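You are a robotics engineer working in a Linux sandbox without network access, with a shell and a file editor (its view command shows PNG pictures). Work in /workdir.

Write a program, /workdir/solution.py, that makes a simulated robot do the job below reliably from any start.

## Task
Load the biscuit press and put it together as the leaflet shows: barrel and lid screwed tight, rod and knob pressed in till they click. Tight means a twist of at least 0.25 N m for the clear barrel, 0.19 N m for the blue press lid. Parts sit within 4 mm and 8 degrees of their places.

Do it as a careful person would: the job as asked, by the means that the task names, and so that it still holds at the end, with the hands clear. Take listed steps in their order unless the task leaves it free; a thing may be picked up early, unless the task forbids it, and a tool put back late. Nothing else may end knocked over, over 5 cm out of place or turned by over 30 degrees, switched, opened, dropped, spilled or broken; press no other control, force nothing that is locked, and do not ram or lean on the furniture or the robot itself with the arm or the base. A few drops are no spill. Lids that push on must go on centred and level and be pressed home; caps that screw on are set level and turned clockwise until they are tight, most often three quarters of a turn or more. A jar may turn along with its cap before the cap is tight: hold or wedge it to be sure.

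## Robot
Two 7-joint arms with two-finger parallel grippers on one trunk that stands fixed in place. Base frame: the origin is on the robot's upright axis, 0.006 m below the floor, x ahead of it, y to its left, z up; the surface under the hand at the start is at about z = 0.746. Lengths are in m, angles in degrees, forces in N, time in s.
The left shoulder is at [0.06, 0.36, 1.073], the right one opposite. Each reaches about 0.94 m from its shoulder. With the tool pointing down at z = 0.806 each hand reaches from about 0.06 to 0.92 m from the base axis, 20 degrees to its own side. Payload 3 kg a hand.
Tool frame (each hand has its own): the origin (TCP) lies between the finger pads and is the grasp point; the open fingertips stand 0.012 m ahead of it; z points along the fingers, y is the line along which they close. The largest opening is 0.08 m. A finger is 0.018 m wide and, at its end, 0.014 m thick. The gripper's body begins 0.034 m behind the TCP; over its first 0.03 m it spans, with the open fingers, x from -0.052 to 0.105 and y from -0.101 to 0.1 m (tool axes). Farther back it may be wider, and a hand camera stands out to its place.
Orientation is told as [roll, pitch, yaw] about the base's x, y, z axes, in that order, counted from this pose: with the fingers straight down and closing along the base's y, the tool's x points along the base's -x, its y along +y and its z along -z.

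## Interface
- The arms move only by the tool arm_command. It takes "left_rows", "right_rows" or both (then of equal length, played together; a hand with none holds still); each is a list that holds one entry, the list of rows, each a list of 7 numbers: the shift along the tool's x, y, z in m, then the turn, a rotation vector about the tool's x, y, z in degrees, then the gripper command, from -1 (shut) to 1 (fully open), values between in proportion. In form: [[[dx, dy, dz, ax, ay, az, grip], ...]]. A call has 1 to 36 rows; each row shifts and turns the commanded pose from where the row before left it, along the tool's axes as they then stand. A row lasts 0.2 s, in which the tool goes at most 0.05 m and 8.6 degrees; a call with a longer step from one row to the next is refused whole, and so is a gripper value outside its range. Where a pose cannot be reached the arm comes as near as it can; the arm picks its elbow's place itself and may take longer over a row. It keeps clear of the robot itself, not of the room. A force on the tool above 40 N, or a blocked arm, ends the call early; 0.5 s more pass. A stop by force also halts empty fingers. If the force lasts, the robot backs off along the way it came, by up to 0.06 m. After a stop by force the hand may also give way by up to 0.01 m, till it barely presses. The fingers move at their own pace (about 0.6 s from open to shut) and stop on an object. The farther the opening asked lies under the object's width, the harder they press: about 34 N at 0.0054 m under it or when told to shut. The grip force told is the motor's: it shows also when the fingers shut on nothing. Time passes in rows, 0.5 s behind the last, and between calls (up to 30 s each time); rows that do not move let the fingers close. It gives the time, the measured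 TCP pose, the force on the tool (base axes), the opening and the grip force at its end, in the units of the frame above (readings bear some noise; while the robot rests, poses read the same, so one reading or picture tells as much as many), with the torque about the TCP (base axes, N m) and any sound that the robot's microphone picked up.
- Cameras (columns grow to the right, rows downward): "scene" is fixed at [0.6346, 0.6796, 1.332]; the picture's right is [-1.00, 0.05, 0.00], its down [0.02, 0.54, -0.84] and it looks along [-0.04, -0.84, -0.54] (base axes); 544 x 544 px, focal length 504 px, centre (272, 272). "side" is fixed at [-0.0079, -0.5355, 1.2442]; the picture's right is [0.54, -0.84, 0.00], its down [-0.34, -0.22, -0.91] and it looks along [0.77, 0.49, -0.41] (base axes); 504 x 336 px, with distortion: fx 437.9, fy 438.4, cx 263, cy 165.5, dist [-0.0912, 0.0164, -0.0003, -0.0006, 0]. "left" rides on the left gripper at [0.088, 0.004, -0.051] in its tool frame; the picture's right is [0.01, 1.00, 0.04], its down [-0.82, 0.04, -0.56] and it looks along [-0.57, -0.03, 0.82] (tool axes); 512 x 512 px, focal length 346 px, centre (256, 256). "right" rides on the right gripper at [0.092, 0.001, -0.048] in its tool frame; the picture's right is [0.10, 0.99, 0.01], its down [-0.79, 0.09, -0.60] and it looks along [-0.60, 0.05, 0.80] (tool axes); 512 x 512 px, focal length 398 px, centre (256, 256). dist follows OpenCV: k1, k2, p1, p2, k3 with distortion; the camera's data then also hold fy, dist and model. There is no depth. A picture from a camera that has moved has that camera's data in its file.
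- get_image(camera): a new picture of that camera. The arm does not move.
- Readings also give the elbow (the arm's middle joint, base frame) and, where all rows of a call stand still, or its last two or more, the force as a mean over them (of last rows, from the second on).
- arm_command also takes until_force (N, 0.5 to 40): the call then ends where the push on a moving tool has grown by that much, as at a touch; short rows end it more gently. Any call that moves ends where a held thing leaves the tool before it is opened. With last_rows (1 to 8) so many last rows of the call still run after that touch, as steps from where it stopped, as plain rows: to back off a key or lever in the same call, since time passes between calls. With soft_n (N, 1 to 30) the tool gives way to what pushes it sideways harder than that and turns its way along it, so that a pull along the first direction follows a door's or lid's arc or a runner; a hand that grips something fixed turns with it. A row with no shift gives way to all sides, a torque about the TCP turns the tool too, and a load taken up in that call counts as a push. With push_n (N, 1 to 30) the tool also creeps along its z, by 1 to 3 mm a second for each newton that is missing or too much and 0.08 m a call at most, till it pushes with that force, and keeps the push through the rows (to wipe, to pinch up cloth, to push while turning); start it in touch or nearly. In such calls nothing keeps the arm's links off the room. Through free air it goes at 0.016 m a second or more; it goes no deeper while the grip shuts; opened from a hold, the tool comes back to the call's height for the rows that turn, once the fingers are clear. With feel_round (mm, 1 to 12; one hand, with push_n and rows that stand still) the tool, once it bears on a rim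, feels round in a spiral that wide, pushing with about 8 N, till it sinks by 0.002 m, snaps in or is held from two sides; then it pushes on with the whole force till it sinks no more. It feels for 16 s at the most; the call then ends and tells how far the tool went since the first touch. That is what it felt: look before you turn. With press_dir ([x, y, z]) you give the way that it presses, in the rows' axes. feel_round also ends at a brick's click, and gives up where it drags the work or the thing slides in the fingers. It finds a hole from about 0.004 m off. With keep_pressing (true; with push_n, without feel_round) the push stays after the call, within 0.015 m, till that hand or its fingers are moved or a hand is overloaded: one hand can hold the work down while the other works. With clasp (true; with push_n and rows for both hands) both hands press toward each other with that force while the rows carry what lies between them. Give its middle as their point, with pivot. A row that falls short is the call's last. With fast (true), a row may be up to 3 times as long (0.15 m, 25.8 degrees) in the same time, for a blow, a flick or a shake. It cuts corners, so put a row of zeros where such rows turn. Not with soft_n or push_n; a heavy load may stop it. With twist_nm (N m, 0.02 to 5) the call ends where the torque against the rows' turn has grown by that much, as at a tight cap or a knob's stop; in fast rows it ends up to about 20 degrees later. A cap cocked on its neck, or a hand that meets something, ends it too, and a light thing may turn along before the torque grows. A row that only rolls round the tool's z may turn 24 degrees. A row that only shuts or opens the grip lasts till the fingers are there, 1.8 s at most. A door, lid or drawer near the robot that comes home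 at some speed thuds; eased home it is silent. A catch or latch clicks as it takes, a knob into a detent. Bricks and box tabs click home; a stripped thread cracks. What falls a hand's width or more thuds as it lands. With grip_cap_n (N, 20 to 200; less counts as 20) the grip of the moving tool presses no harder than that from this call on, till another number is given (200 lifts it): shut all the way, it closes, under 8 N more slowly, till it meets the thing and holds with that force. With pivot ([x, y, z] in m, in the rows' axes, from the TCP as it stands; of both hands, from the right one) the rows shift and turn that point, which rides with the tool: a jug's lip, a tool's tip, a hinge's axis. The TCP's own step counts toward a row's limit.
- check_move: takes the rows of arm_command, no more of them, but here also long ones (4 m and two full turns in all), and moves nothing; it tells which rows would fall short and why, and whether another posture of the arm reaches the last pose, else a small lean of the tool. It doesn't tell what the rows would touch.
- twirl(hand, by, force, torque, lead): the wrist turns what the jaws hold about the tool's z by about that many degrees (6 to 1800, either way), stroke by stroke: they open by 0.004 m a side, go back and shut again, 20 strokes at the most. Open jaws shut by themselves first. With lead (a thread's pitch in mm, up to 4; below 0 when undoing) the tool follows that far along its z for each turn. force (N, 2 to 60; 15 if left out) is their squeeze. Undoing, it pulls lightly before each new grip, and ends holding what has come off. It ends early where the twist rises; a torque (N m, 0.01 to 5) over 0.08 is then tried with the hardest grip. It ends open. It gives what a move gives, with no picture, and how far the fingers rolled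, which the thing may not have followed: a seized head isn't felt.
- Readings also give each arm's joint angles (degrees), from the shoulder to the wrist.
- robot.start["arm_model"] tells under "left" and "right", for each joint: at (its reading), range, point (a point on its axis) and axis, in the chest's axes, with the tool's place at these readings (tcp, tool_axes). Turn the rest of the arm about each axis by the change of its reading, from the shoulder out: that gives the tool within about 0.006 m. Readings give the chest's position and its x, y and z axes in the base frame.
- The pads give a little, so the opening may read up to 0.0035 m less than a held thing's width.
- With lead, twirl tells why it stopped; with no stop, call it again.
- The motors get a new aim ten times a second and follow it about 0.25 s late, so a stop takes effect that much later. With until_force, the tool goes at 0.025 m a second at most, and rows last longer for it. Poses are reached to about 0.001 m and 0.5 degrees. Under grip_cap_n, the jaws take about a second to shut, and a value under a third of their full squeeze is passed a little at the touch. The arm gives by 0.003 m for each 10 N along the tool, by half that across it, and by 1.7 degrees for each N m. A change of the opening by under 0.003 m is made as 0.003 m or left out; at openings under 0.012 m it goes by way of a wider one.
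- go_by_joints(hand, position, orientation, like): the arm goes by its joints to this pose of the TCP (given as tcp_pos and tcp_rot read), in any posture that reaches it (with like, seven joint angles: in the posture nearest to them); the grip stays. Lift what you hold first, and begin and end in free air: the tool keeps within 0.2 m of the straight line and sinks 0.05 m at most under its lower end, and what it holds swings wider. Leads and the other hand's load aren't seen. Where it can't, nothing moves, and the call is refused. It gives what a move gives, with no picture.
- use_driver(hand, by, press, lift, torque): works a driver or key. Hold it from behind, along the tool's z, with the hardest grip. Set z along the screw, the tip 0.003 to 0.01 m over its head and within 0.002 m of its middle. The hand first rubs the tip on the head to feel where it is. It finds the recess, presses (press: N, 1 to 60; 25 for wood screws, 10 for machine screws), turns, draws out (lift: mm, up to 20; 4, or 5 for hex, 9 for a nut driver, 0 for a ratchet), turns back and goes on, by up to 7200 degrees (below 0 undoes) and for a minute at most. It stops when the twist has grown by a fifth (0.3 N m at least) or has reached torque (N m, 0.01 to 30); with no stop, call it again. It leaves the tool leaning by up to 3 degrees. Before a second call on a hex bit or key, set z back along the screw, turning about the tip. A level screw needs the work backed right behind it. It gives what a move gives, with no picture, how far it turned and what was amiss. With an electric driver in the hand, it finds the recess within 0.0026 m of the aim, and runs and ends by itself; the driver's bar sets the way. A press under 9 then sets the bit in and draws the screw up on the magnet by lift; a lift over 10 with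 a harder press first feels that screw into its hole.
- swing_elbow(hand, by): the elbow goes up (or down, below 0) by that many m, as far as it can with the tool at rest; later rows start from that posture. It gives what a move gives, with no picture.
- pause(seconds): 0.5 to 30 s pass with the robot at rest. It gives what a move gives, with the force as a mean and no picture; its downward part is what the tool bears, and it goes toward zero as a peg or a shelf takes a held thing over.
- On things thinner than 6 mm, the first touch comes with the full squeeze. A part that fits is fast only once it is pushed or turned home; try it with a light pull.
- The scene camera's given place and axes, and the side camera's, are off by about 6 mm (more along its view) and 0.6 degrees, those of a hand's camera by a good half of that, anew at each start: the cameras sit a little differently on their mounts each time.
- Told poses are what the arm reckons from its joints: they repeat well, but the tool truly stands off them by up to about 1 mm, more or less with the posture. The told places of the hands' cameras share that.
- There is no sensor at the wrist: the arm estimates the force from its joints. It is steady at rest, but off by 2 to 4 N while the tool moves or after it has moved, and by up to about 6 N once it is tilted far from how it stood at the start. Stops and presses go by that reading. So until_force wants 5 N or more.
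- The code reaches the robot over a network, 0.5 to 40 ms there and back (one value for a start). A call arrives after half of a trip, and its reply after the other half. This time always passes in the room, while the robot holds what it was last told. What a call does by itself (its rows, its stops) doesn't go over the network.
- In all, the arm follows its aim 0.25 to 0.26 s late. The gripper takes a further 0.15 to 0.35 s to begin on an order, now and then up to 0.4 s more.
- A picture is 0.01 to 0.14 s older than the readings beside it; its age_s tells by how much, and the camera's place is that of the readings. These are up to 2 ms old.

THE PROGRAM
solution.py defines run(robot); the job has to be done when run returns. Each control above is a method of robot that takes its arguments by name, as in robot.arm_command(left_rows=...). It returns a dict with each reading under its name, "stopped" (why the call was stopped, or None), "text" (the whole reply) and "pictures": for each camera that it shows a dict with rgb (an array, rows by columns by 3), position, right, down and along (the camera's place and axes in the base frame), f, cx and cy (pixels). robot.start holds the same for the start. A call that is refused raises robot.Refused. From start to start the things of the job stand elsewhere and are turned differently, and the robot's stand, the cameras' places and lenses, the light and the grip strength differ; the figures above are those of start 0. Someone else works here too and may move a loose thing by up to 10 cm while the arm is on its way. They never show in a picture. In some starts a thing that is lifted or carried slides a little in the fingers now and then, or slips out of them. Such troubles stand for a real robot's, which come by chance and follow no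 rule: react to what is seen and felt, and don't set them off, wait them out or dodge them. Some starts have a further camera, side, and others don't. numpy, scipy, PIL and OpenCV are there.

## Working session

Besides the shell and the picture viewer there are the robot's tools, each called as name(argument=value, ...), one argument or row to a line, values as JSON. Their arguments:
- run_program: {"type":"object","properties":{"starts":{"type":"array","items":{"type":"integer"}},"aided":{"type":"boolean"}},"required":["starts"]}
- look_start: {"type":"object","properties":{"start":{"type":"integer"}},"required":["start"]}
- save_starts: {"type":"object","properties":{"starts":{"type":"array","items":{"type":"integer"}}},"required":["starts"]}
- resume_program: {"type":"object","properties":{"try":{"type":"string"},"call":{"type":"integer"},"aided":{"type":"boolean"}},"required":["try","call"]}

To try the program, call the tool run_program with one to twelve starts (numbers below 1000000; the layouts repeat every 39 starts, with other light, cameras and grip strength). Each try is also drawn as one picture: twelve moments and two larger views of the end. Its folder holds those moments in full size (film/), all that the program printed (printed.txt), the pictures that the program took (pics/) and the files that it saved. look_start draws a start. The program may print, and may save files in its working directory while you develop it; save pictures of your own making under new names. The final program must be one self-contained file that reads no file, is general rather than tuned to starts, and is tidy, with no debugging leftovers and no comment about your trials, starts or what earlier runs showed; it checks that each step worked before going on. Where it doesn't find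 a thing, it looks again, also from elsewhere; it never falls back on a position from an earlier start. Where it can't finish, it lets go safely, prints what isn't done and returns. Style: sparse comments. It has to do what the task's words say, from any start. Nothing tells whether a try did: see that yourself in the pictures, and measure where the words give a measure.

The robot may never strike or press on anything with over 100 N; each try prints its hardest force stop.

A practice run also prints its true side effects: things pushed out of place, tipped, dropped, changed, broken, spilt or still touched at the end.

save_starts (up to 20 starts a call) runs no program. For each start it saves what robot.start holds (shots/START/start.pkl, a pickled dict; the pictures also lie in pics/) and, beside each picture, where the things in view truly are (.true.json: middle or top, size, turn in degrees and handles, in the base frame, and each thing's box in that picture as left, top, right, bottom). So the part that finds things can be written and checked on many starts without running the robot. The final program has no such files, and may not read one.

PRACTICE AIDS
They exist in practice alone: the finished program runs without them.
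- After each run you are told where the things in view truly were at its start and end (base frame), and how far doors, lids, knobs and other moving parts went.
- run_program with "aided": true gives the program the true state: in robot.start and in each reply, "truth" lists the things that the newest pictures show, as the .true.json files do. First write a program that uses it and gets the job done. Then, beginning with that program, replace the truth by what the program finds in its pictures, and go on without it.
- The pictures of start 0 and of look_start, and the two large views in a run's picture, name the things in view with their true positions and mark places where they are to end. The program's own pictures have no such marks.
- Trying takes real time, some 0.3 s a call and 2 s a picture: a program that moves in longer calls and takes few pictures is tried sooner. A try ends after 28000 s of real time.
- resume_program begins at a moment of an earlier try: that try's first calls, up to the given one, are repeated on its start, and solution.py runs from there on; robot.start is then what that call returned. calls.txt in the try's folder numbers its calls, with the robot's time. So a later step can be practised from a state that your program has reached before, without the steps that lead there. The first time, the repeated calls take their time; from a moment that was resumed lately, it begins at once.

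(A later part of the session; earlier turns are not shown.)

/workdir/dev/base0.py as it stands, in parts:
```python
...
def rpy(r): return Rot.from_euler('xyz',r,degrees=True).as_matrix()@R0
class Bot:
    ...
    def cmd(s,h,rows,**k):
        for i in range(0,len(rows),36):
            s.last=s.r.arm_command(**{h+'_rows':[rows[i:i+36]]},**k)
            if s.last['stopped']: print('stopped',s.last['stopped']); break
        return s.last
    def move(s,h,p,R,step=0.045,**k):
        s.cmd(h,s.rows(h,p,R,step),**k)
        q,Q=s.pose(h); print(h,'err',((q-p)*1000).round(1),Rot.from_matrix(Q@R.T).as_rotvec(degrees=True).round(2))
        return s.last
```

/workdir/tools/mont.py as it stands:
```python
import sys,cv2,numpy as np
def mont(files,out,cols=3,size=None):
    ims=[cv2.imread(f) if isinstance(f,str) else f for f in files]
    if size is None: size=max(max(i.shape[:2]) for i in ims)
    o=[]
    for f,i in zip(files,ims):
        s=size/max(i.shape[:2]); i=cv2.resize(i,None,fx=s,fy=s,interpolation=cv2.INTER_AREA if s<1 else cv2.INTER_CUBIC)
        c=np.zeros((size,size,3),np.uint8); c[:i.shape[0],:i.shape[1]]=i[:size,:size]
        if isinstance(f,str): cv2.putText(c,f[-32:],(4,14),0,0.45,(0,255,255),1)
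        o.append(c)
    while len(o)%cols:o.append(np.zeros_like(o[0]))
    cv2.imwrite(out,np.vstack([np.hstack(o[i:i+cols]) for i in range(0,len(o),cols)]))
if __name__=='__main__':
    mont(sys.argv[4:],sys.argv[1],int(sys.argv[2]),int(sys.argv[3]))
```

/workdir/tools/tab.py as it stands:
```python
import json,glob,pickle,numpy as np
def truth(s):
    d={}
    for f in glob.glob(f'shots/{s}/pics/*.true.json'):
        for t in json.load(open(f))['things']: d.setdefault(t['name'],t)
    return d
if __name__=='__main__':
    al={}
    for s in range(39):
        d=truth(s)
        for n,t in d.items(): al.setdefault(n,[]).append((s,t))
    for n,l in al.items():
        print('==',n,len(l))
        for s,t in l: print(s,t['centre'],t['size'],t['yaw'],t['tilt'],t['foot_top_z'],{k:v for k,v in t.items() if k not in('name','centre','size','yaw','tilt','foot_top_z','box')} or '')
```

View /tmp/m0.png

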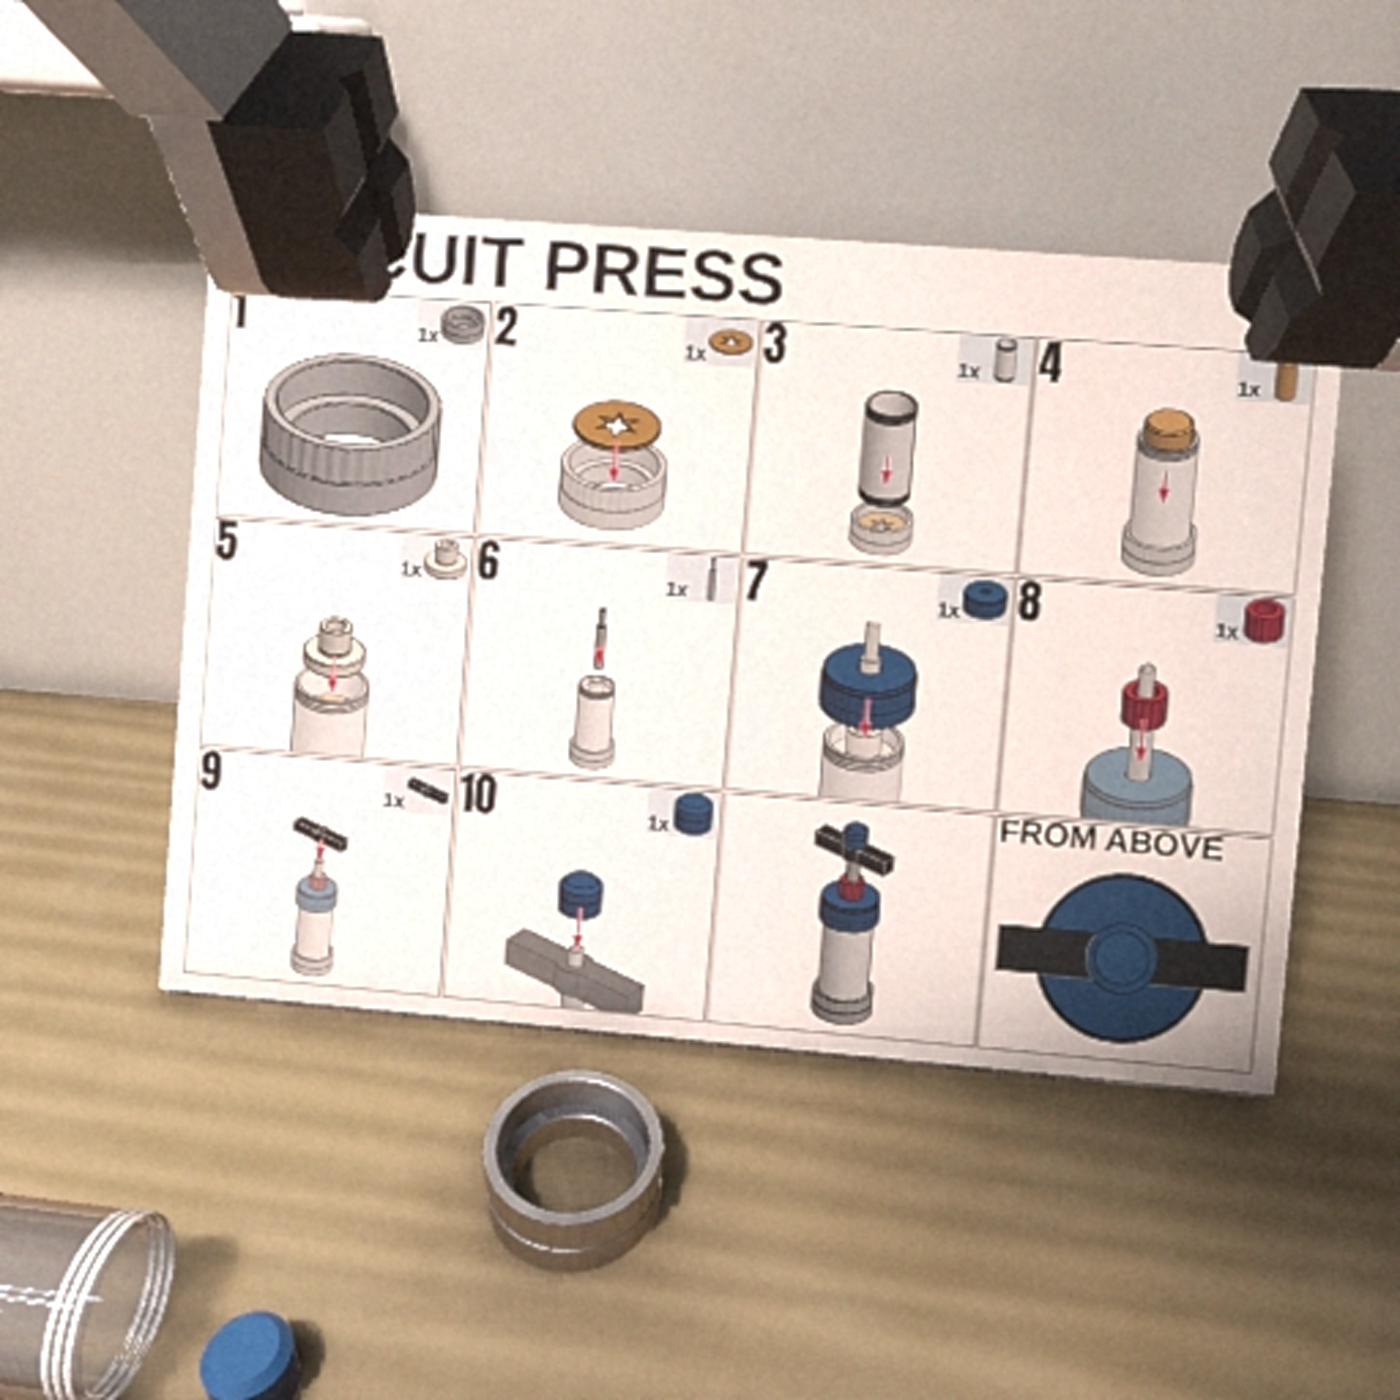

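View /tmp/m.png

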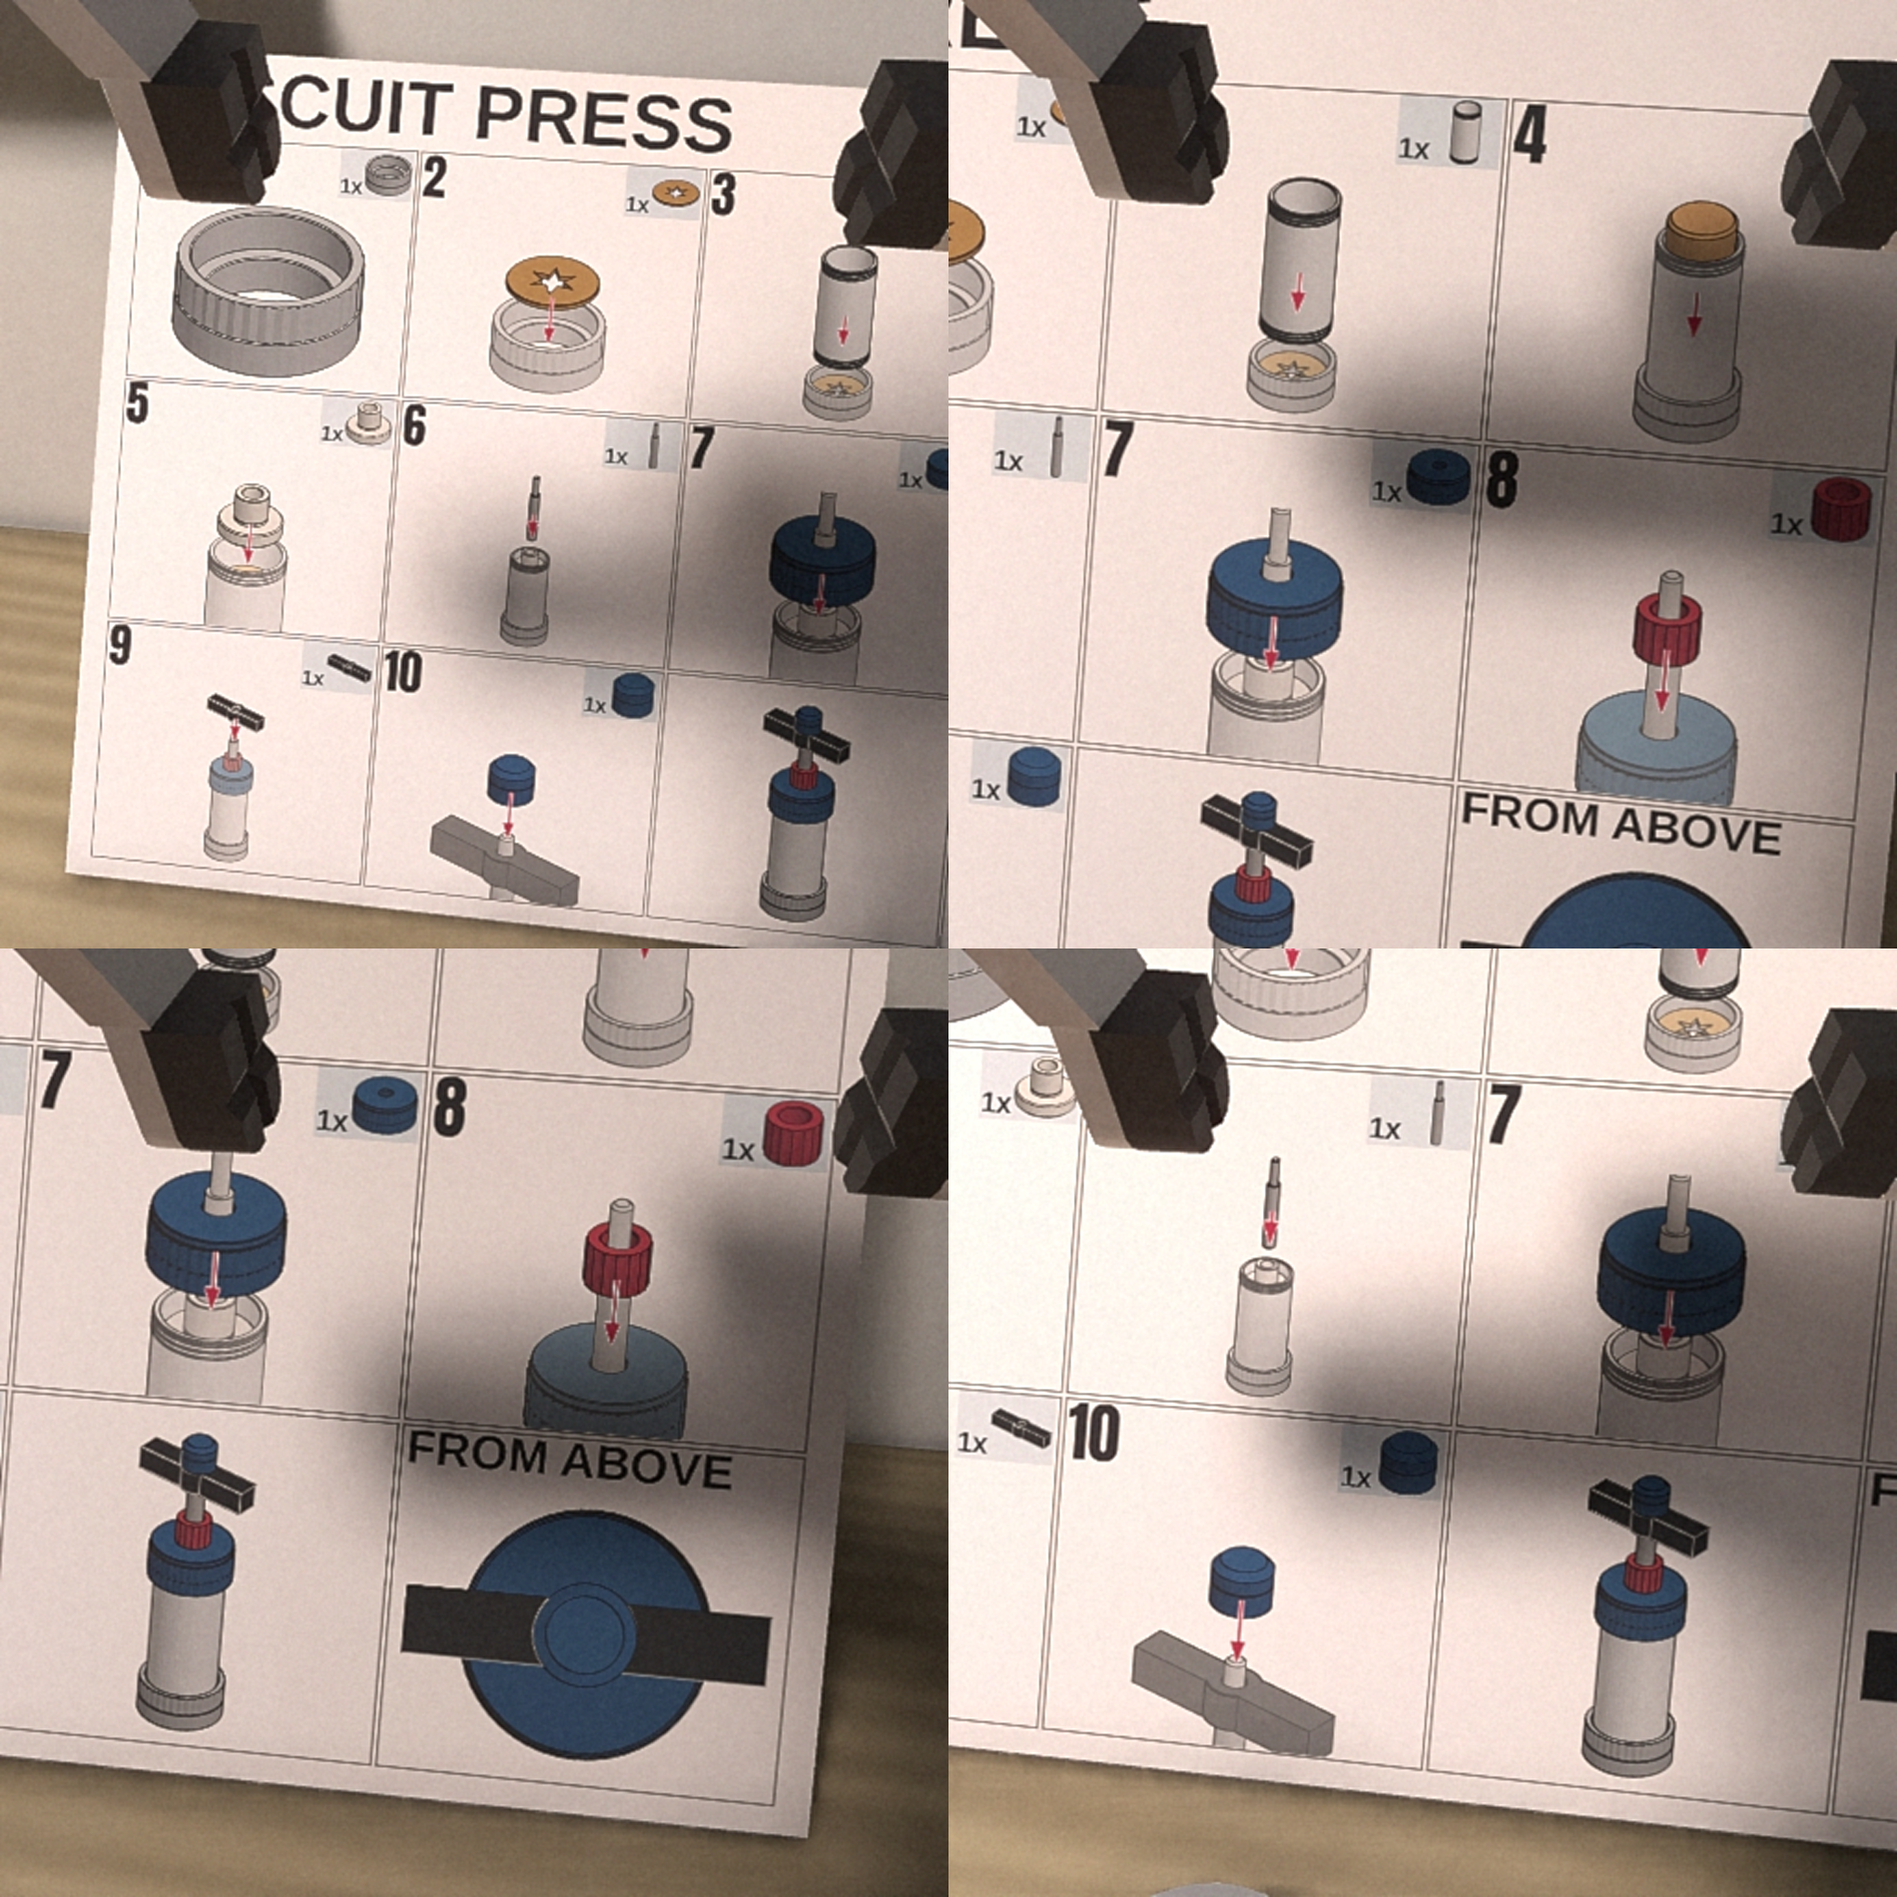

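View /tmp/m2.png

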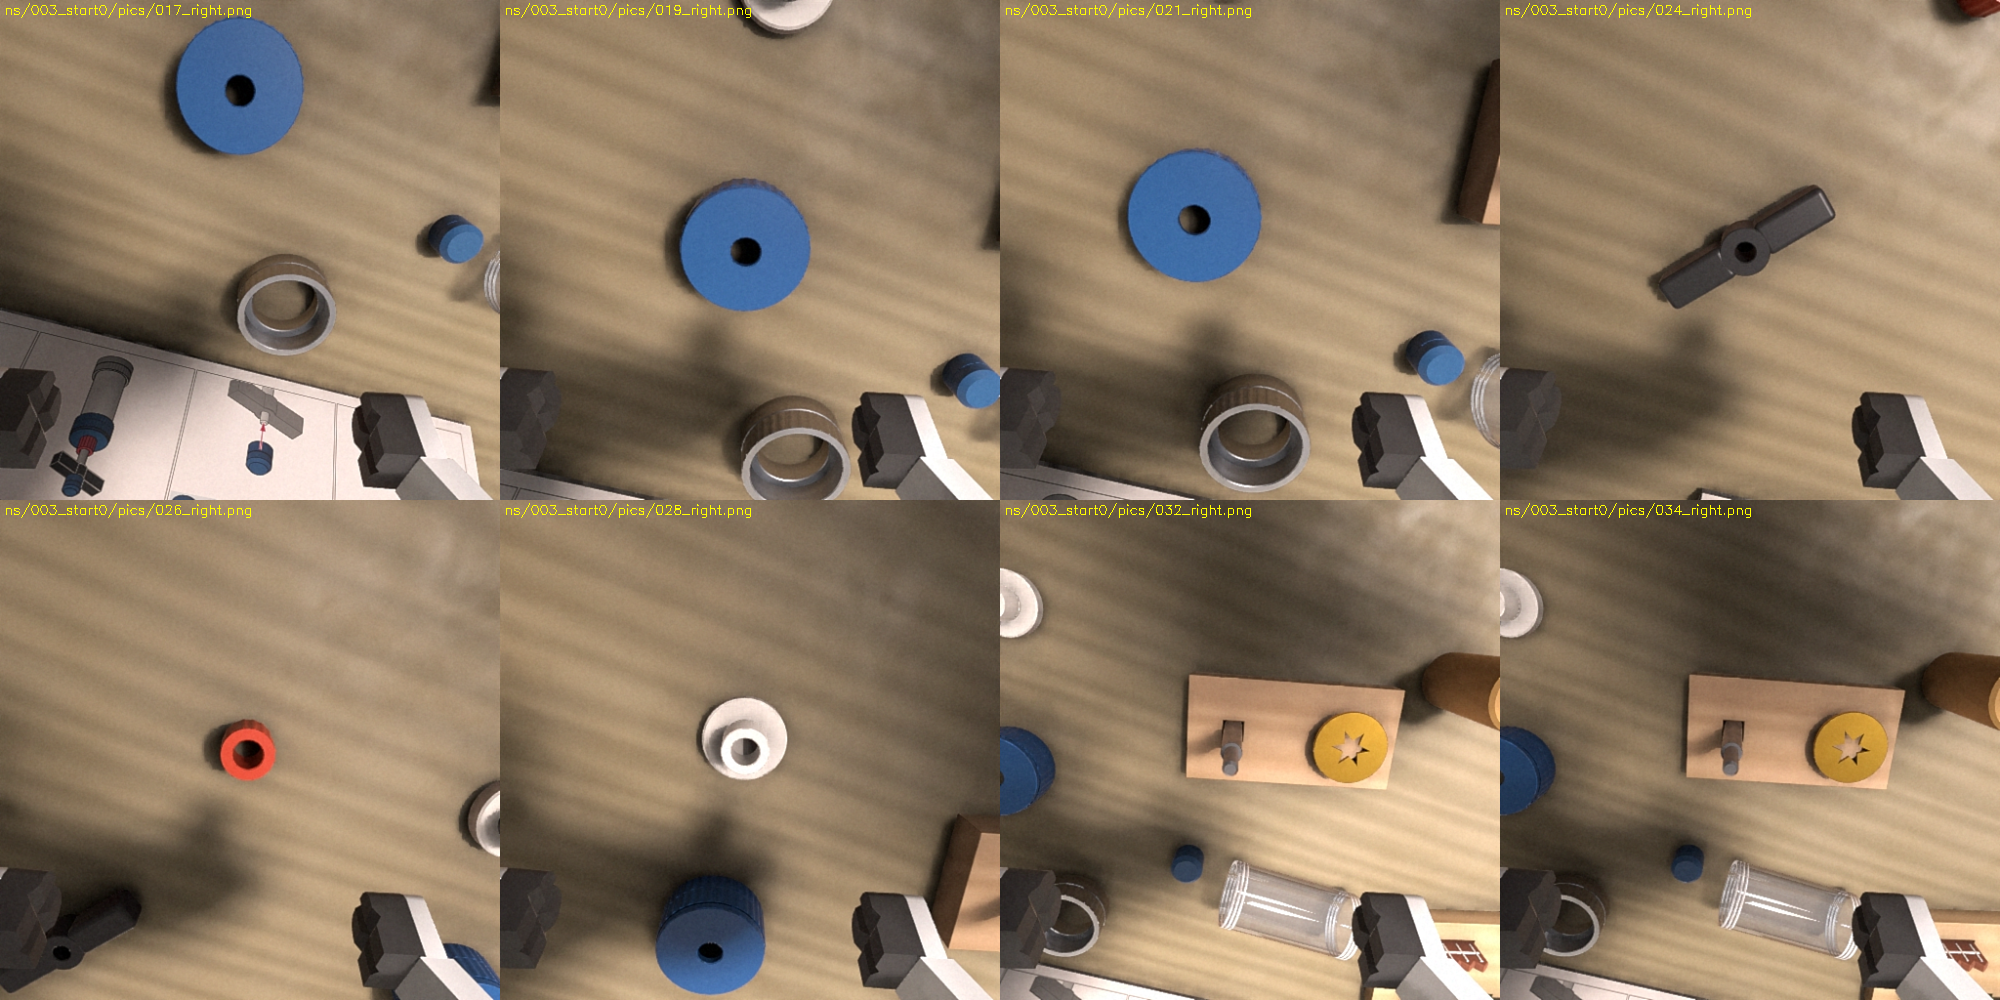

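```bash
cd /workdir
cat dev/base0.py > solution.py; cat >> solution.py <<'E'
def run(robot):
    b=Bot(robot)
    h='right'
    b.move(h,[.5,-.1,.95],rpy([0,0,20]))
    def show(t): print(t,b.last[h+'_tcp_pos'],b.last[h+'_tcp_rot'],b.last[h+'_force'],b.last[h+'_torque'],b.last[h+'_gripper_width'],b.last['t'])
    show('a')
    for d in ([0,0,0],[0,0,0],[.0003,0,0],[.0003,0,0],[.0003,0,0],[.0003,0,0],[-.0003,0,0],[-.0003,0,0],[-.0003,0,0],[-.0003,0,0],[0,.0005,0],[0,.0005,0],[0,-.0005,0],[0,-.0005,0],[0,0,.01],[0,0,.01],[0,0,-.01],[0,0,-.01],[.02,0,0],[-.02,0,0],[-.02,0,0],[.02,0,0],[0,.02,0],[0,-.02,0],[0,-.02,0],[0,.02,0]):
        b.cmd(h,[[*d,0,0,0,1]]); show(d)
    b.last=robot.pause(seconds=2); show('pause')
    for d in ([.3,0,0],[.3,0,0],[-.3,0,0],[-.3,0,0],[0,.3,0],[0,.3,0],[0,-.3,0],[0,-.3,0],[0,0,20],[0,0,-20]):
        b.cmd(h,[[0,0,0,*d,1]]); show(d)
    r=robot.check_move(right_rows=[[[-.2,0,0,0,0,0,1],[-.3,0,0,0,0,0,1]]]); print({k:v for k,v in r.items() if k!='truth'})
    r=robot.check_move(right_rows=[[[-.1,0,0,0,0,0,1]]]); print({k:v for k,v in r.items() if k!='truth'})
    r=robot.check_move(right_rows=[[[0,0,0,0,0,170,1]]]); print({k:v for k,v in r.items() if k!='truth'})
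    r=robot.check_move(right_rows=[[[0,.35,-.1,0,0,0,1]]]); print({k:v for k,v in r.items() if k!='truth'})
    for g in (0,-.5,-1,1):
        b.cmd(h,[[0,0,0,0,0,0,g]]); show(g)
        r=robot.get_image(camera=h)
    print({k:v for k,v in r['pictures'][h].items() if k!='rgb'})
    b.move(h,[.62,.35,1.12],rpy([0,0,0]),) if 0 else None
    h='left'
    b.move(h,[.62,.25,1.0],rpy([0,0,0])); robot.get_image(camera='scene')
    b.move(h,[.62,.25,1.0],rpy([0,0,90])); robot.get_image(camera='scene')
    b.move(h,[.62,.25,1.05],rpy([-33,0,0])); robot.get_image(camera='scene')
E
```

```text
(no output)
```

run_program(
  starts=[0],
)

```text
start 0: the program ran to its end; ended at 45 s after 56 calls; force stops 0; side effects: none; picture: runs/004_start0/film.png
truly, at the start (base frame, m): press foot middle [0.837, -0.073, 0.759], turned 126.0 degrees; star disc middle [0.672, 0.126, 0.78], turned -92.0 degrees; chilled dough log middle [0.625, 0.199, 0.788], turned 14.0 degrees; white piston middle [0.602, -0.104, 0.761], turned -39.0 degrees; red dosing collar middle [0.576, -0.241, 0.756], turned 161.0 degrees; black cross handle middle [0.694, -0.328, 0.755], turned 127.0 degrees; clear barrel middle [0.809, 0.103, 0.771], turned -104.0 degrees; piston rod middle [0.67, 0.048, 0.798], turned 32.0 degrees; blue press lid middle [0.715, -0.112, 0.76], turned -169.0 degrees; blue end knob middle [0.785, 0.021, 0.756], turned -138.0 degrees; parts holder middle [0.669, 0.089, 0.762], turned -89.0 degrees; biscuit chimney middle [0.725, 0.382, 0.765], turned -118.0 degrees
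truly, at the end (base frame, m): press foot middle [0.837, -0.073, 0.759], turned 126.0 degrees; star disc middle [0.672, 0.126, 0.78], turned -92.0 degrees; chilled dough log middle [0.625, 0.199, 0.788], turned 14.0 degrees; white piston middle [0.602, -0.104, 0.761], turned -39.0 degrees; red dosing collar middle [0.576, -0.241, 0.756], turned 161.0 degrees; black cross handle middle [0.694, -0.328, 0.755], turned 127.0 degrees; clear barrel middle [0.809, 0.103, 0.771], turned -104.0 degrees; piston rod middle [0.67, 0.048, 0.798], turned 32.0 degrees; blue press lid middle [0.715, -0.112, 0.76], turned -169.0 degrees; blue end knob middle [0.785, 0.021, 0.756], turned -138.0 degrees; parts holder middle [0.669, 0.089, 0.762], turned -89.0 degrees; biscuit chimney middle [0.725, 0.382, 0.765], turned -118.0 degrees; biscuit fence middle [0.84, 0.236, 0.77], turned -88.0 degrees; biscuit fence middle [0.837, 0.332, 0.77], turned -88.0 degrees; red lollipop middle [0.899, 0.219, 0.785], turned -88.0 degrees; biscuit rack middle [0.868, 0.285, 0.755], turned -88.0 degrees
001, -0.1004, 0.95] [0.2, 0.4, 19.9] [1.0, -0.7, 1.2] [0.22, -0.02, 0.03] 0.08 30.2
[0, -0.3, 0] [0.4999, -0.1004, 0.95] [0.0, -0.1, 19.9] [1.1, -1.0, 2.1] [0.19, 0.08, 0.01] 0.08 30.9
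[0, 0, 20] [0.5002, -0.1006, 0.9497] [0.0, -0.1, -0.1] [2.0, -2.3, 1.6] [0.28, 0.16, -0.06] 0.08 31.7
[0, 0, -20] [0.5001, -0.1004, 0.9498] [0.0, -0.1, 20.2] [2.4, -2.0, 1.2] [0.34, 0.2, -0.13] 0.08 32.5
{'stopped': None, 'text': 'right hand would fall short: row 2 (row 2: the arm is stretched; short by 0.205 m and 0.0 degrees; no clear posture reaches the last pose from here)', 'right hand would fall short': 'row 2 (row 2: the arm is stretched; short by 0.205 m and 0.0 degrees; no clear posture reaches the last pose from here)', 'pictures': {}}
{'stopped': None, 'text': 'every row is in reach', 'every row is in reach': '', 'pictures': {}}
{'stopped': None, 'text': 'right hand would fall short: row 1 (row 1: joint 2, 7 at its end (1 is at the shoulder); short by 0.001 m and 12.0 degrees; another posture of the arm reaches the last pose)', 'right hand would fall short': 'row 1 (row 1: joint 2, 7 at its end (1 is at the shoulder); short by 0.001 m and 12.0 degrees; another posture of the arm reaches the last pose)', 'pictures': {}}
{'stopped': None, 'text': 'right hand would fall short: row 1 (row 1: the arm would meet the other arm; short by 0.146 m and 0.0 degrees; no clear posture reaches the last pose from here; it does with the tool turned by [10.0, -28.0, 0.0] degrees about the base axes)', 'right hand would fall short': 'row 1 (row 1: the arm would meet the other arm; short by 0.146 m and 0.0 degrees; no clear posture reaches the last pose from here; it does with the tool turned by [10.0, -28.0, 0.0] degrees about the base axes)', 'pictures': {}}
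0 [0.5001, -0.1004, 0.9497] [0.0, -0.1, 20.0] [2.4, -2.0, 1.1] [0.35, 0.18, -0.11] 0.04 33.8
-0.5 [0.5001, -0.1004, 0.9497] [0.0, -0.1, 20.0] [2.4, -2.0, 1.2] [0.34, 0.19, -0.11] 0.0198 35.0
-1 [0.5001, -0.1004, 0.9497] [0.0, -0.1, 20.0] [2.4, -2.0, 1.2] [0.34, 0.21, -0.14] 0.0 36.2
1 [0.5001, -0.1004, 0.9497] [0.0, -0.1, 20.0] [2.4, -2.0, 1.2] [0.35, 0.2, -0.12] 0.0797 37.6
{'position': array([ 0.4126, -0.1309,  0.9974]), 'right': array([-0.4341,  0.9008, -0.0128]), 'down': array([0.7144, 0.3529, 0.6042]), 'along': array([ 0.5488,  0.2532, -0.7967]), 'f': 398.2, 'cx': 256.0, 'cy': 256.0, 'age_s': 0.03}
left err [-0.1  0.1  0.3] [ 0.   0.2 -0.1]
left err [ 0.  -0.1  0.2] [0.  0.  0.1]
left err [-0.4 -0.1 -0.4] [-0.3 -0.2 -0.2]
```

save_starts(
  starts=[39,78,40,3900],
)

```text
shots/39: start.pkl, pics/000_scene.true.json, pics/000_right.true.json, pics/000_left.true.json, pics/000_side.true.json
shots/78: start.pkl, pics/000_scene.true.json, pics/000_right.true.json, pics/000_left.true.json, pics/000_side.true.json
shots/40: start.pkl, pics/000_scene.true.json, pics/000_right.true.json, pics/000_left.true.json, pics/000_side.true.json
shots/3900: start.pkl, pics/000_scene.true.json, pics/000_right.true.json, pics/000_left.true.json, pics/000_side.true.json
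```

```bash
cd /workdir && head -38 runs/004_start0/printed.txt; python3 -c "
import sys; sys.path.insert(0,'tools')
from tab import *
for s in (0,39,78,3900,1,40):
    d=truth(s); print(s,[(n[:10],d[n]['centre'],d[n]['size'][2],d[n]['yaw'],d[n]['tilt']) for n in('press foot','clear barrel','blue end knob','piston rod')])
"; ls runs/004_start0/pics/*png; python3 tools/mont.py /tmp/m.png 3 544 $(ls runs/004_start0/pics/*png | tail -7 | sed 4d)
```

```text
right err [ 0.8 -1.4 -0.2] [ 0.15  0.16 -0.1 ]
a [0.5008, -0.1014, 0.9498] [0.2, 0.1, 19.9] [1.2, -0.5, 1.6] [0.15, 0.1, -0.05] 0.08 2.3
[0, 0, 0] [0.4997, -0.1001, 0.9499] [0.2, 0.1, 19.9] [0.5, -0.4, 1.5] [0.13, 0.01, 0.0] 0.08 3.8
[0, 0, 0] [0.4998, -0.1002, 0.95] [0.2, 0.1, 19.9] [0.5, -0.4, 1.5] [0.14, -0.01, -0.03] 0.08 4.6
[0.0003, 0, 0] [0.4998, -0.1002, 0.95] [0.2, 0.1, 19.9] [0.5, -0.3, 1.5] [0.14, 0.02, -0.04] 0.08 5.3
[0.0003, 0, 0] [0.4998, -0.1002, 0.95] [0.2, 0.1, 19.9] [0.5, -0.3, 1.5] [0.13, 0.01, -0.04] 0.08 6.1
[0.0003, 0, 0] [0.4988, -0.1009, 0.9499] [0.2, 0.0, 19.9] [1.3, 0.2, 2.1] [0.07, -0.01, -0.15] 0.08 6.8
[0.0003, 0, 0] [0.499, -0.1006, 0.9498] [0.2, 0.1, 19.9] [1.1, -0.3, 2.0] [0.16, 0.0, -0.15] 0.08 7.5
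[-0.0003, 0, 0] [0.499, -0.1006, 0.9498] [0.2, 0.1, 19.9] [1.1, -0.3, 2.0] [0.16, -0.02, -0.11] 0.08 8.3
[-0.0003, 0, 0] [0.499, -0.1006, 0.9498] [0.2, 0.1, 19.9] [1.1, -0.3, 2.0] [0.15, 0.0, -0.1] 0.08 9.0
[-0.0003, 0, 0] [0.5, -0.1007, 0.9496] [0.2, 0.1, 19.9] [0.6, 0.3, 1.9] [0.03, -0.04, -0.02] 0.08 9.8
[-0.0003, 0, 0] [0.4996, -0.1005, 0.9497] [0.2, 0.1, 19.9] [1.1, 0.4, 1.4] [0.07, 0.02, 0.01] 0.08 10.5
[0, 0.0005, 0] [0.4996, -0.1005, 0.9497] [0.2, 0.1, 19.9] [1.2, 0.4, 1.3] [0.07, 0.05, 0.01] 0.08 11.3
[0, 0.0005, 0] [0.4997, -0.0994, 0.9497] [0.2, 0.1, 19.9] [0.3, 0.2, 1.7] [0.07, -0.08, -0.05] 0.08 12.0
[0, -0.0005, 0] [0.4997, -0.0995, 0.9497] [0.2, 0.1, 19.9] [0.4, 0.2, 1.6] [0.08, -0.08, -0.07] 0.08 12.8
[0, -0.0005, 0] [0.4995, -0.1007, 0.9499] [0.2, 0.1, 19.9] [0.3, 0.4, 1.5] [0.03, -0.01, -0.03] 0.08 13.5
[0, 0, 0.01] [0.4997, -0.1005, 0.9396] [0.2, 0.1, 19.9] [1.6, -1.4, 3.3] [0.27, 0.15, -0.01] 0.08 14.3
[0, 0, 0.01] [0.4998, -0.1003, 0.9304] [0.2, 0.1, 19.9] [1.3, -1.4, 3.5] [0.3, 0.1, -0.04] 0.08 15.0
[0, 0, -0.01] [0.4996, -0.1006, 0.9393] [0.2, 0.0, 19.8] [2.7, -1.5, 0.4] [0.38, 0.23, -0.05] 0.08 15.8
[0, 0, -0.01] [0.5007, -0.1005, 0.9497] [0.2, 0.0, 19.9] [1.3, -0.9, 0.6] [0.1, 0.11, -0.1] 0.08 16.5
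[0.02, 0, 0] [0.4817, -0.1075, 0.9498] [0.2, 0.0, 19.9] [4.1, -1.0, 2.6] [0.32, 0.41, 0.02] 0.08 17.2
[-0.02, 0, 0] [0.5, -0.1012, 0.9494] [0.2, 0.1, 19.8] [-0.1, -1.9, 0.7] [0.2, -0.02, -0.04] 0.08 18.0
[-0.02, 0, 0] [0.5192, -0.0939, 0.9498] [0.2, 0.2, 19.9] [1.5, -1.7, 1.2] [0.22, 0.05, -0.03] 0.08 18.7
[0.02, 0, 0] [0.4997, -0.1005, 0.9492] [0.2, 0.0, 19.9] [2.1, -1.2, 2.1] [0.3, 0.24, 0.12] 0.08 19.5
[0, 0.02, 0] [0.4937, -0.082, 0.9499] [0.1, 0.1, 19.8] [1.4, -1.4, 1.2] [0.21, 0.1, -0.1] 0.08 20.2
[0, -0.02, 0] [0.4999, -0.1006, 0.9499] [0.3, 0.1, 19.9] [1.6, -0.9, 2.2] [0.16, 0.31, -0.05] 0.08 21.0
[0, -0.02, 0] [0.5066, -0.1191, 0.9498] [0.2, 0.1, 19.9] [1.9, -0.9, 2.3] [0.17, 0.12, -0.19] 0.08 21.7
[0, 0.02, 0] [0.4997, -0.0999, 0.9501] [0.1, 0.1, 19.9] [2.2, -3.3, 0.2] [0.42, 0.21, -0.06] 0.08 22.4
pause [0.4997, -0.1002, 0.95] [0.2, 0.1, 19.9] [2.2, -3.3, 0.2] [0.43, 0.21, -0.09] 0.08 25.0
[0.3, 0, 0] [0.4997, -0.1003, 0.9499] [-0.5, -0.2, 19.9] [1.3, -2.3, 0.4] [0.35, 0.03, -0.01] 0.08 25.7
[0.3, 0, 0] [0.4998, -0.1004, 0.9499] [-0.5, -0.2, 19.9] [1.3, -2.2, 0.5] [0.31, 0.01, -0.02] 0.08 26.5
[-0.3, 0, 0] [0.4998, -0.1004, 0.9499] [-0.5, -0.2, 19.9] [1.3, -2.2, 0.5] [0.33, 0.02, -0.05] 0.08 27.2
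[-0.3, 0, 0] [0.4997, -0.1002, 0.95] [0.0, 0.0, 19.8] [1.0, -1.3, 0.5] [0.28, -0.07, 0.05] 0.08 28.0
[0, 0.3, 0] [0.5, -0.1004, 0.9501] [0.0, -0.1, 19.9] [1.2, -1.5, 0.5] [0.27, -0.07, 0.05] 0.08 28.7
[0, 0.3, 0] [0.5002, -0.1004, 0.9501] [0.2, 0.4, 19.9] [0.9, -0.8, 1.2] [0.22, -0.03, 0.03] 0.08 29.5
[0, -0.3, 0] [0.5001, -0.1004, 0.95] [0.2, 0.4, 19.9] [1.0, -0.7, 1.2] [0.22, -0.02, 0.03] 0.08 30.2
[0, -0.3, 0] [0.4999, -0.1004, 0.95] [0.0, -0.1, 19.9] [1.1, -1.0, 2.1] [0.19, 0.08, 0.01] 0.08 30.9
[0, 0, 20] [0.5002, -0.1006, 0.9497] [0.0, -0.1, -0.1] [2.0, -2.3, 1.6] [0.28, 0.16, -0.06] 0.08 31.7
0 [('press foot', [0.837, -0.073, 0.759], 0.026, 126.0, 0), ('clear barr', [0.809, 0.103, 0.771], 0.103, -104.0, 90), ('blue end k', [0.785, 0.021, 0.756], 0.019, -138.0, 0), ('piston rod', [0.67, 0.048, 0.798], 0.094, 32.0, 0)]
39 [('press foot', [0.837, -0.073, 0.759], 0.026, 126.0, 0), ('clear barr', [0.809, 0.103, 0.771], 0.103, -104.0, 90), ('blue end k', [0.785, 0.021, 0.756], 0.019, -138.0, 0), ('piston rod', [0.67, 0.048, 0.798], 0.094, 32.0, 0)]
78 [('press foot', [0.837, -0.073, 0.759], 0.026, 126.0, 0), ('clear barr', [0.809, 0.103, 0.771], 0.103, -104.0, 90), ('blue end k', [0.785, 0.021, 0.756], 0.019, -138.0, 0), ('piston rod', [0.67, 0.048, 0.798], 0.094, 32.0, 0)]
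3900 [('press foot', [0.837, -0.073, 0.759], 0.026, 126.0, 0), ('clear barr', [0.809, 0.103, 0.771], 0.103, -104.0, 90), ('blue end k', [0.785, 0.021, 0.756], 0.019, -138.0, 0), ('piston rod', [0.67, 0.048, 0.798], 0.094, 32.0, 0)]
1 [('press foot', [0.855, -0.236, 0.76], 0.026, -73.0, 0), ('clear barr', [0.583, -0.084, 0.772], 0.106, 178.0, 90), ('blue end k', [0.739, -0.39, 0.757], 0.02, -56.0, 0), ('piston rod', [0.641, 0.096, 0.799], 0.097, 121.0, 0)]
40 [('press foot', [0.855, -0.236, 0.76], 0.026, -73.0, 0), ('clear barr', [0.583, -0.084, 0.772], 0.106, 178.0, 90), ('blue end k', [0.739, -0.39, 0.757], 0.02, -56.0, 0), ('piston rod', [0.641, 0.096, 0.799], 0.097, 121.0, 0)]
runs/004_start0/pics/000_left.png
runs/004_start0/pics/000_right.png
runs/004_start0/pics/000_scene.png
runs/004_start0/pics/000_side.png
runs/004_start0/pics/050_right.png
runs/004_start0/pics/052_right.png
runs/004_start0/pics/054_right.png
runs/004_start0/pics/057_right.png
runs/004_start0/pics/059_scene.png
runs/004_start0/pics/061_scene.png
runs/004_start0/pics/063_scene.png
```

View /tmp/m.png

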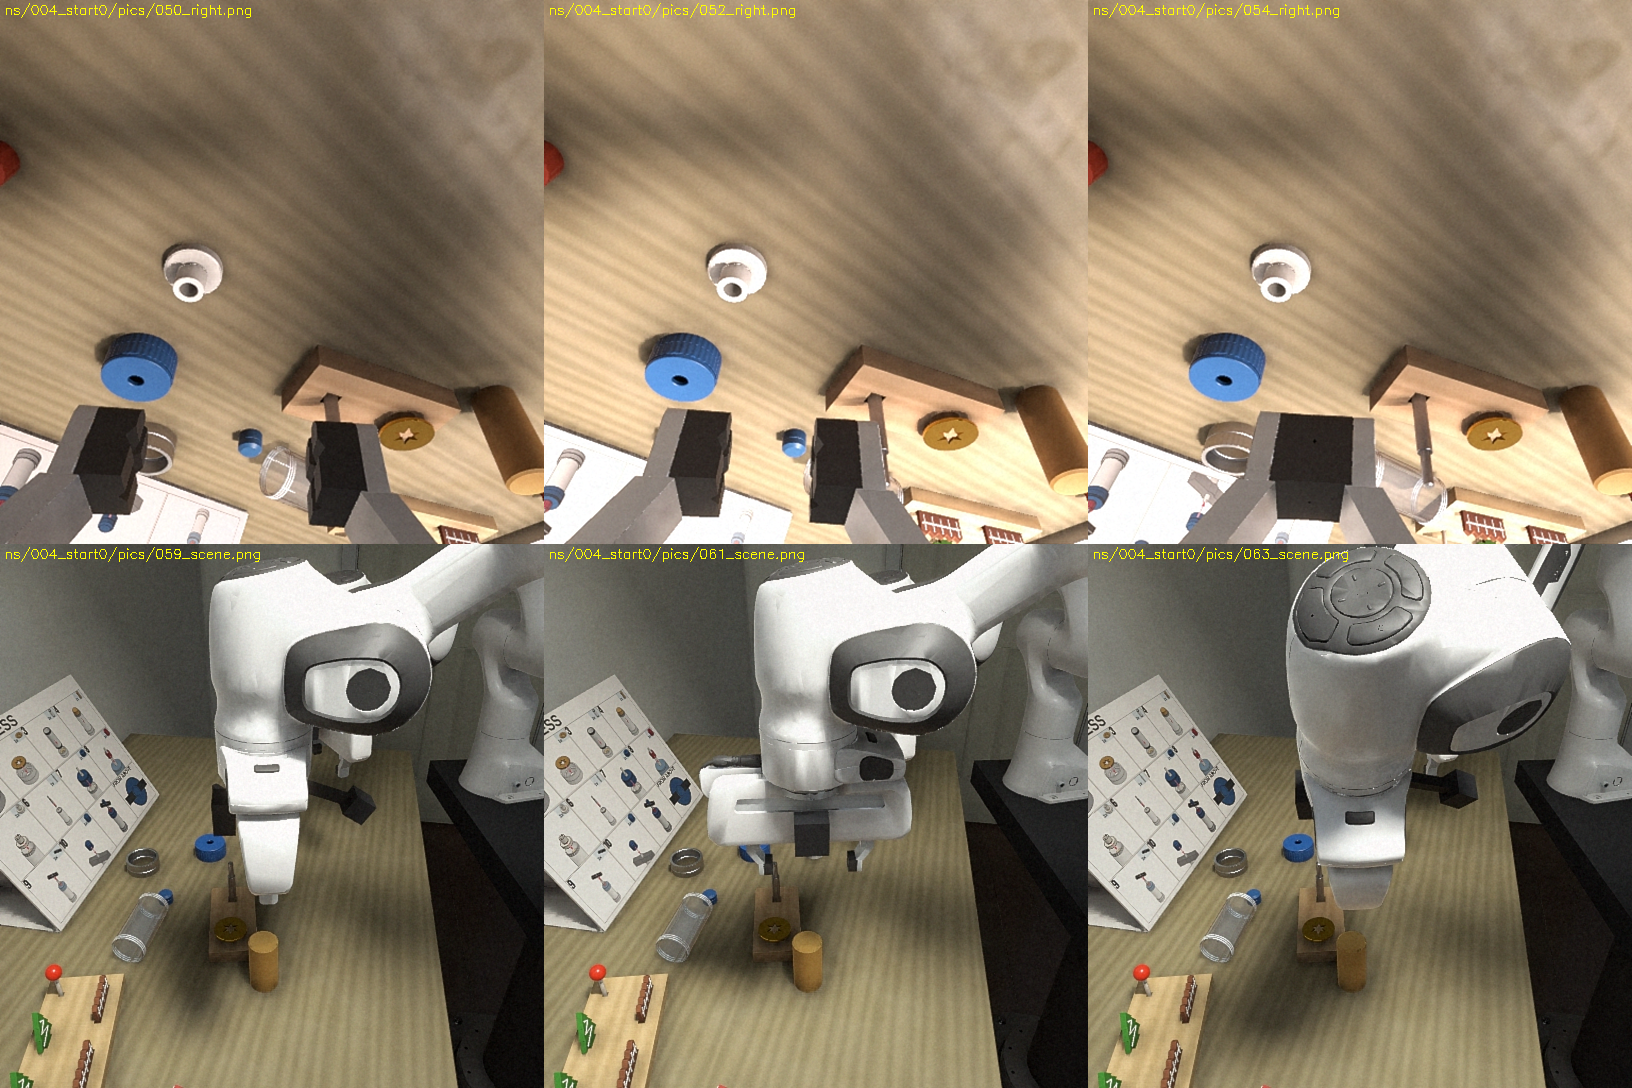

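```bash
cd /workdir
python3 -c "
import sys; sys.path.insert(0,'tools')
from tab import *
import cv2
tiles=[]
for s in range(39):
    d=truth(s); im=np.full((300,260,3),255,np.uint8)
    P=lambda x,y:(int((x-.15)*260),int((0.6-y)*250))
    for n,t in d.items():
        c=t['centre'];z=t['size'];col={'press foot':(90,90,90),'star disc':(0,200,220),'chilled dough log':(60,150,220),'white piston':(200,200,200),'red dosing collar':(0,0,255),'black cross handle':(0,0,0),'blue press lid':(255,0,0),'blue end knob':(255,0,0),'clear barrel':(200,200,0)}.get(n,(0,160,0))
        if n=='clear barrel': z=[z[2],z[0]]
        if abs(z[0]-z[1])<.002: cv2.circle(im,P(*c[:2]),int(z[0]*128),col,-1)
        else:
            cv2.polylines(im,[np.array([P(*q) for q in cv2.boxPoints((c[:2],z[:2],t['yaw']))])],True,col,2)
    for y in(.36,-.36): cv2.circle(im,P(.06,y),int(.81*255),(220,220,220),1)
    cv2.drawMarker(im,P(.5,0),(0,0,0),0,6)
    cv2.putText(im,str(s),(3,14),0,.5,(0,0,0)); cv2.rectangle(im,(0,0),(259,299),0,1); tiles.append(im)
tiles.append(tiles[0]*0)
cv2.imwrite('/tmp/m.png',np.vstack([np.hstack(tiles[i:i+8]) for i in range(0,40,8)]))
for n,t in truth(13).items(): print(n,t['centre'],t['yaw'],t['size'])
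"
```

```text
press foot [0.581, 0.057, 0.744] -118.0 [0.059, 0.059, 0.025]
star disc [0.515, 0.209, 0.765] -65.0 [0.049, 0.049, 0.003]
chilled dough log [0.59, 0.196, 0.772] 68.0 [0.04, 0.04, 0.082]
white piston [0.396, 0.001, 0.746] 27.0 [0.041, 0.041, 0.029]
red dosing collar [0.609, 0.262, 0.741] 7.0 [0.024, 0.024, 0.018]
black cross handle [0.575, -0.154, 0.74] 4.0 [0.086, 0.022, 0.016]
clear barrel [0.742, 0.17, 0.756] -90.0 [0.049, 0.049, 0.102]
piston rod [0.502, 0.14, 0.782] 131.0 [0.012, 0.012, 0.094]
blue press lid [0.699, -0.123, 0.745] 16.0 [0.059, 0.059, 0.026]
blue end knob [0.653, 0.131, 0.741] 136.0 [0.024, 0.024, 0.019]
red lollipop [0.649, 0.448, 0.77] -123.0 [0.021, 0.021, 0.066]
parts holder [0.511, 0.179, 0.747] -103.0 [0.143, 0.071, 0.032]
biscuit fence [0.611, 0.496, 0.755] -123.0 [0.058, 0.007, 0.037]
biscuit tree [0.687, 0.507, 0.771] -123.0 [0.04, 0.007, 0.067]
biscuit chimney [0.51, 0.525, 0.751] -37.0 [0.032, 0.022, 0.039]
biscuit rack [0.662, 0.521, 0.74] -123.0 [0.193, 0.1, 0.017]
```

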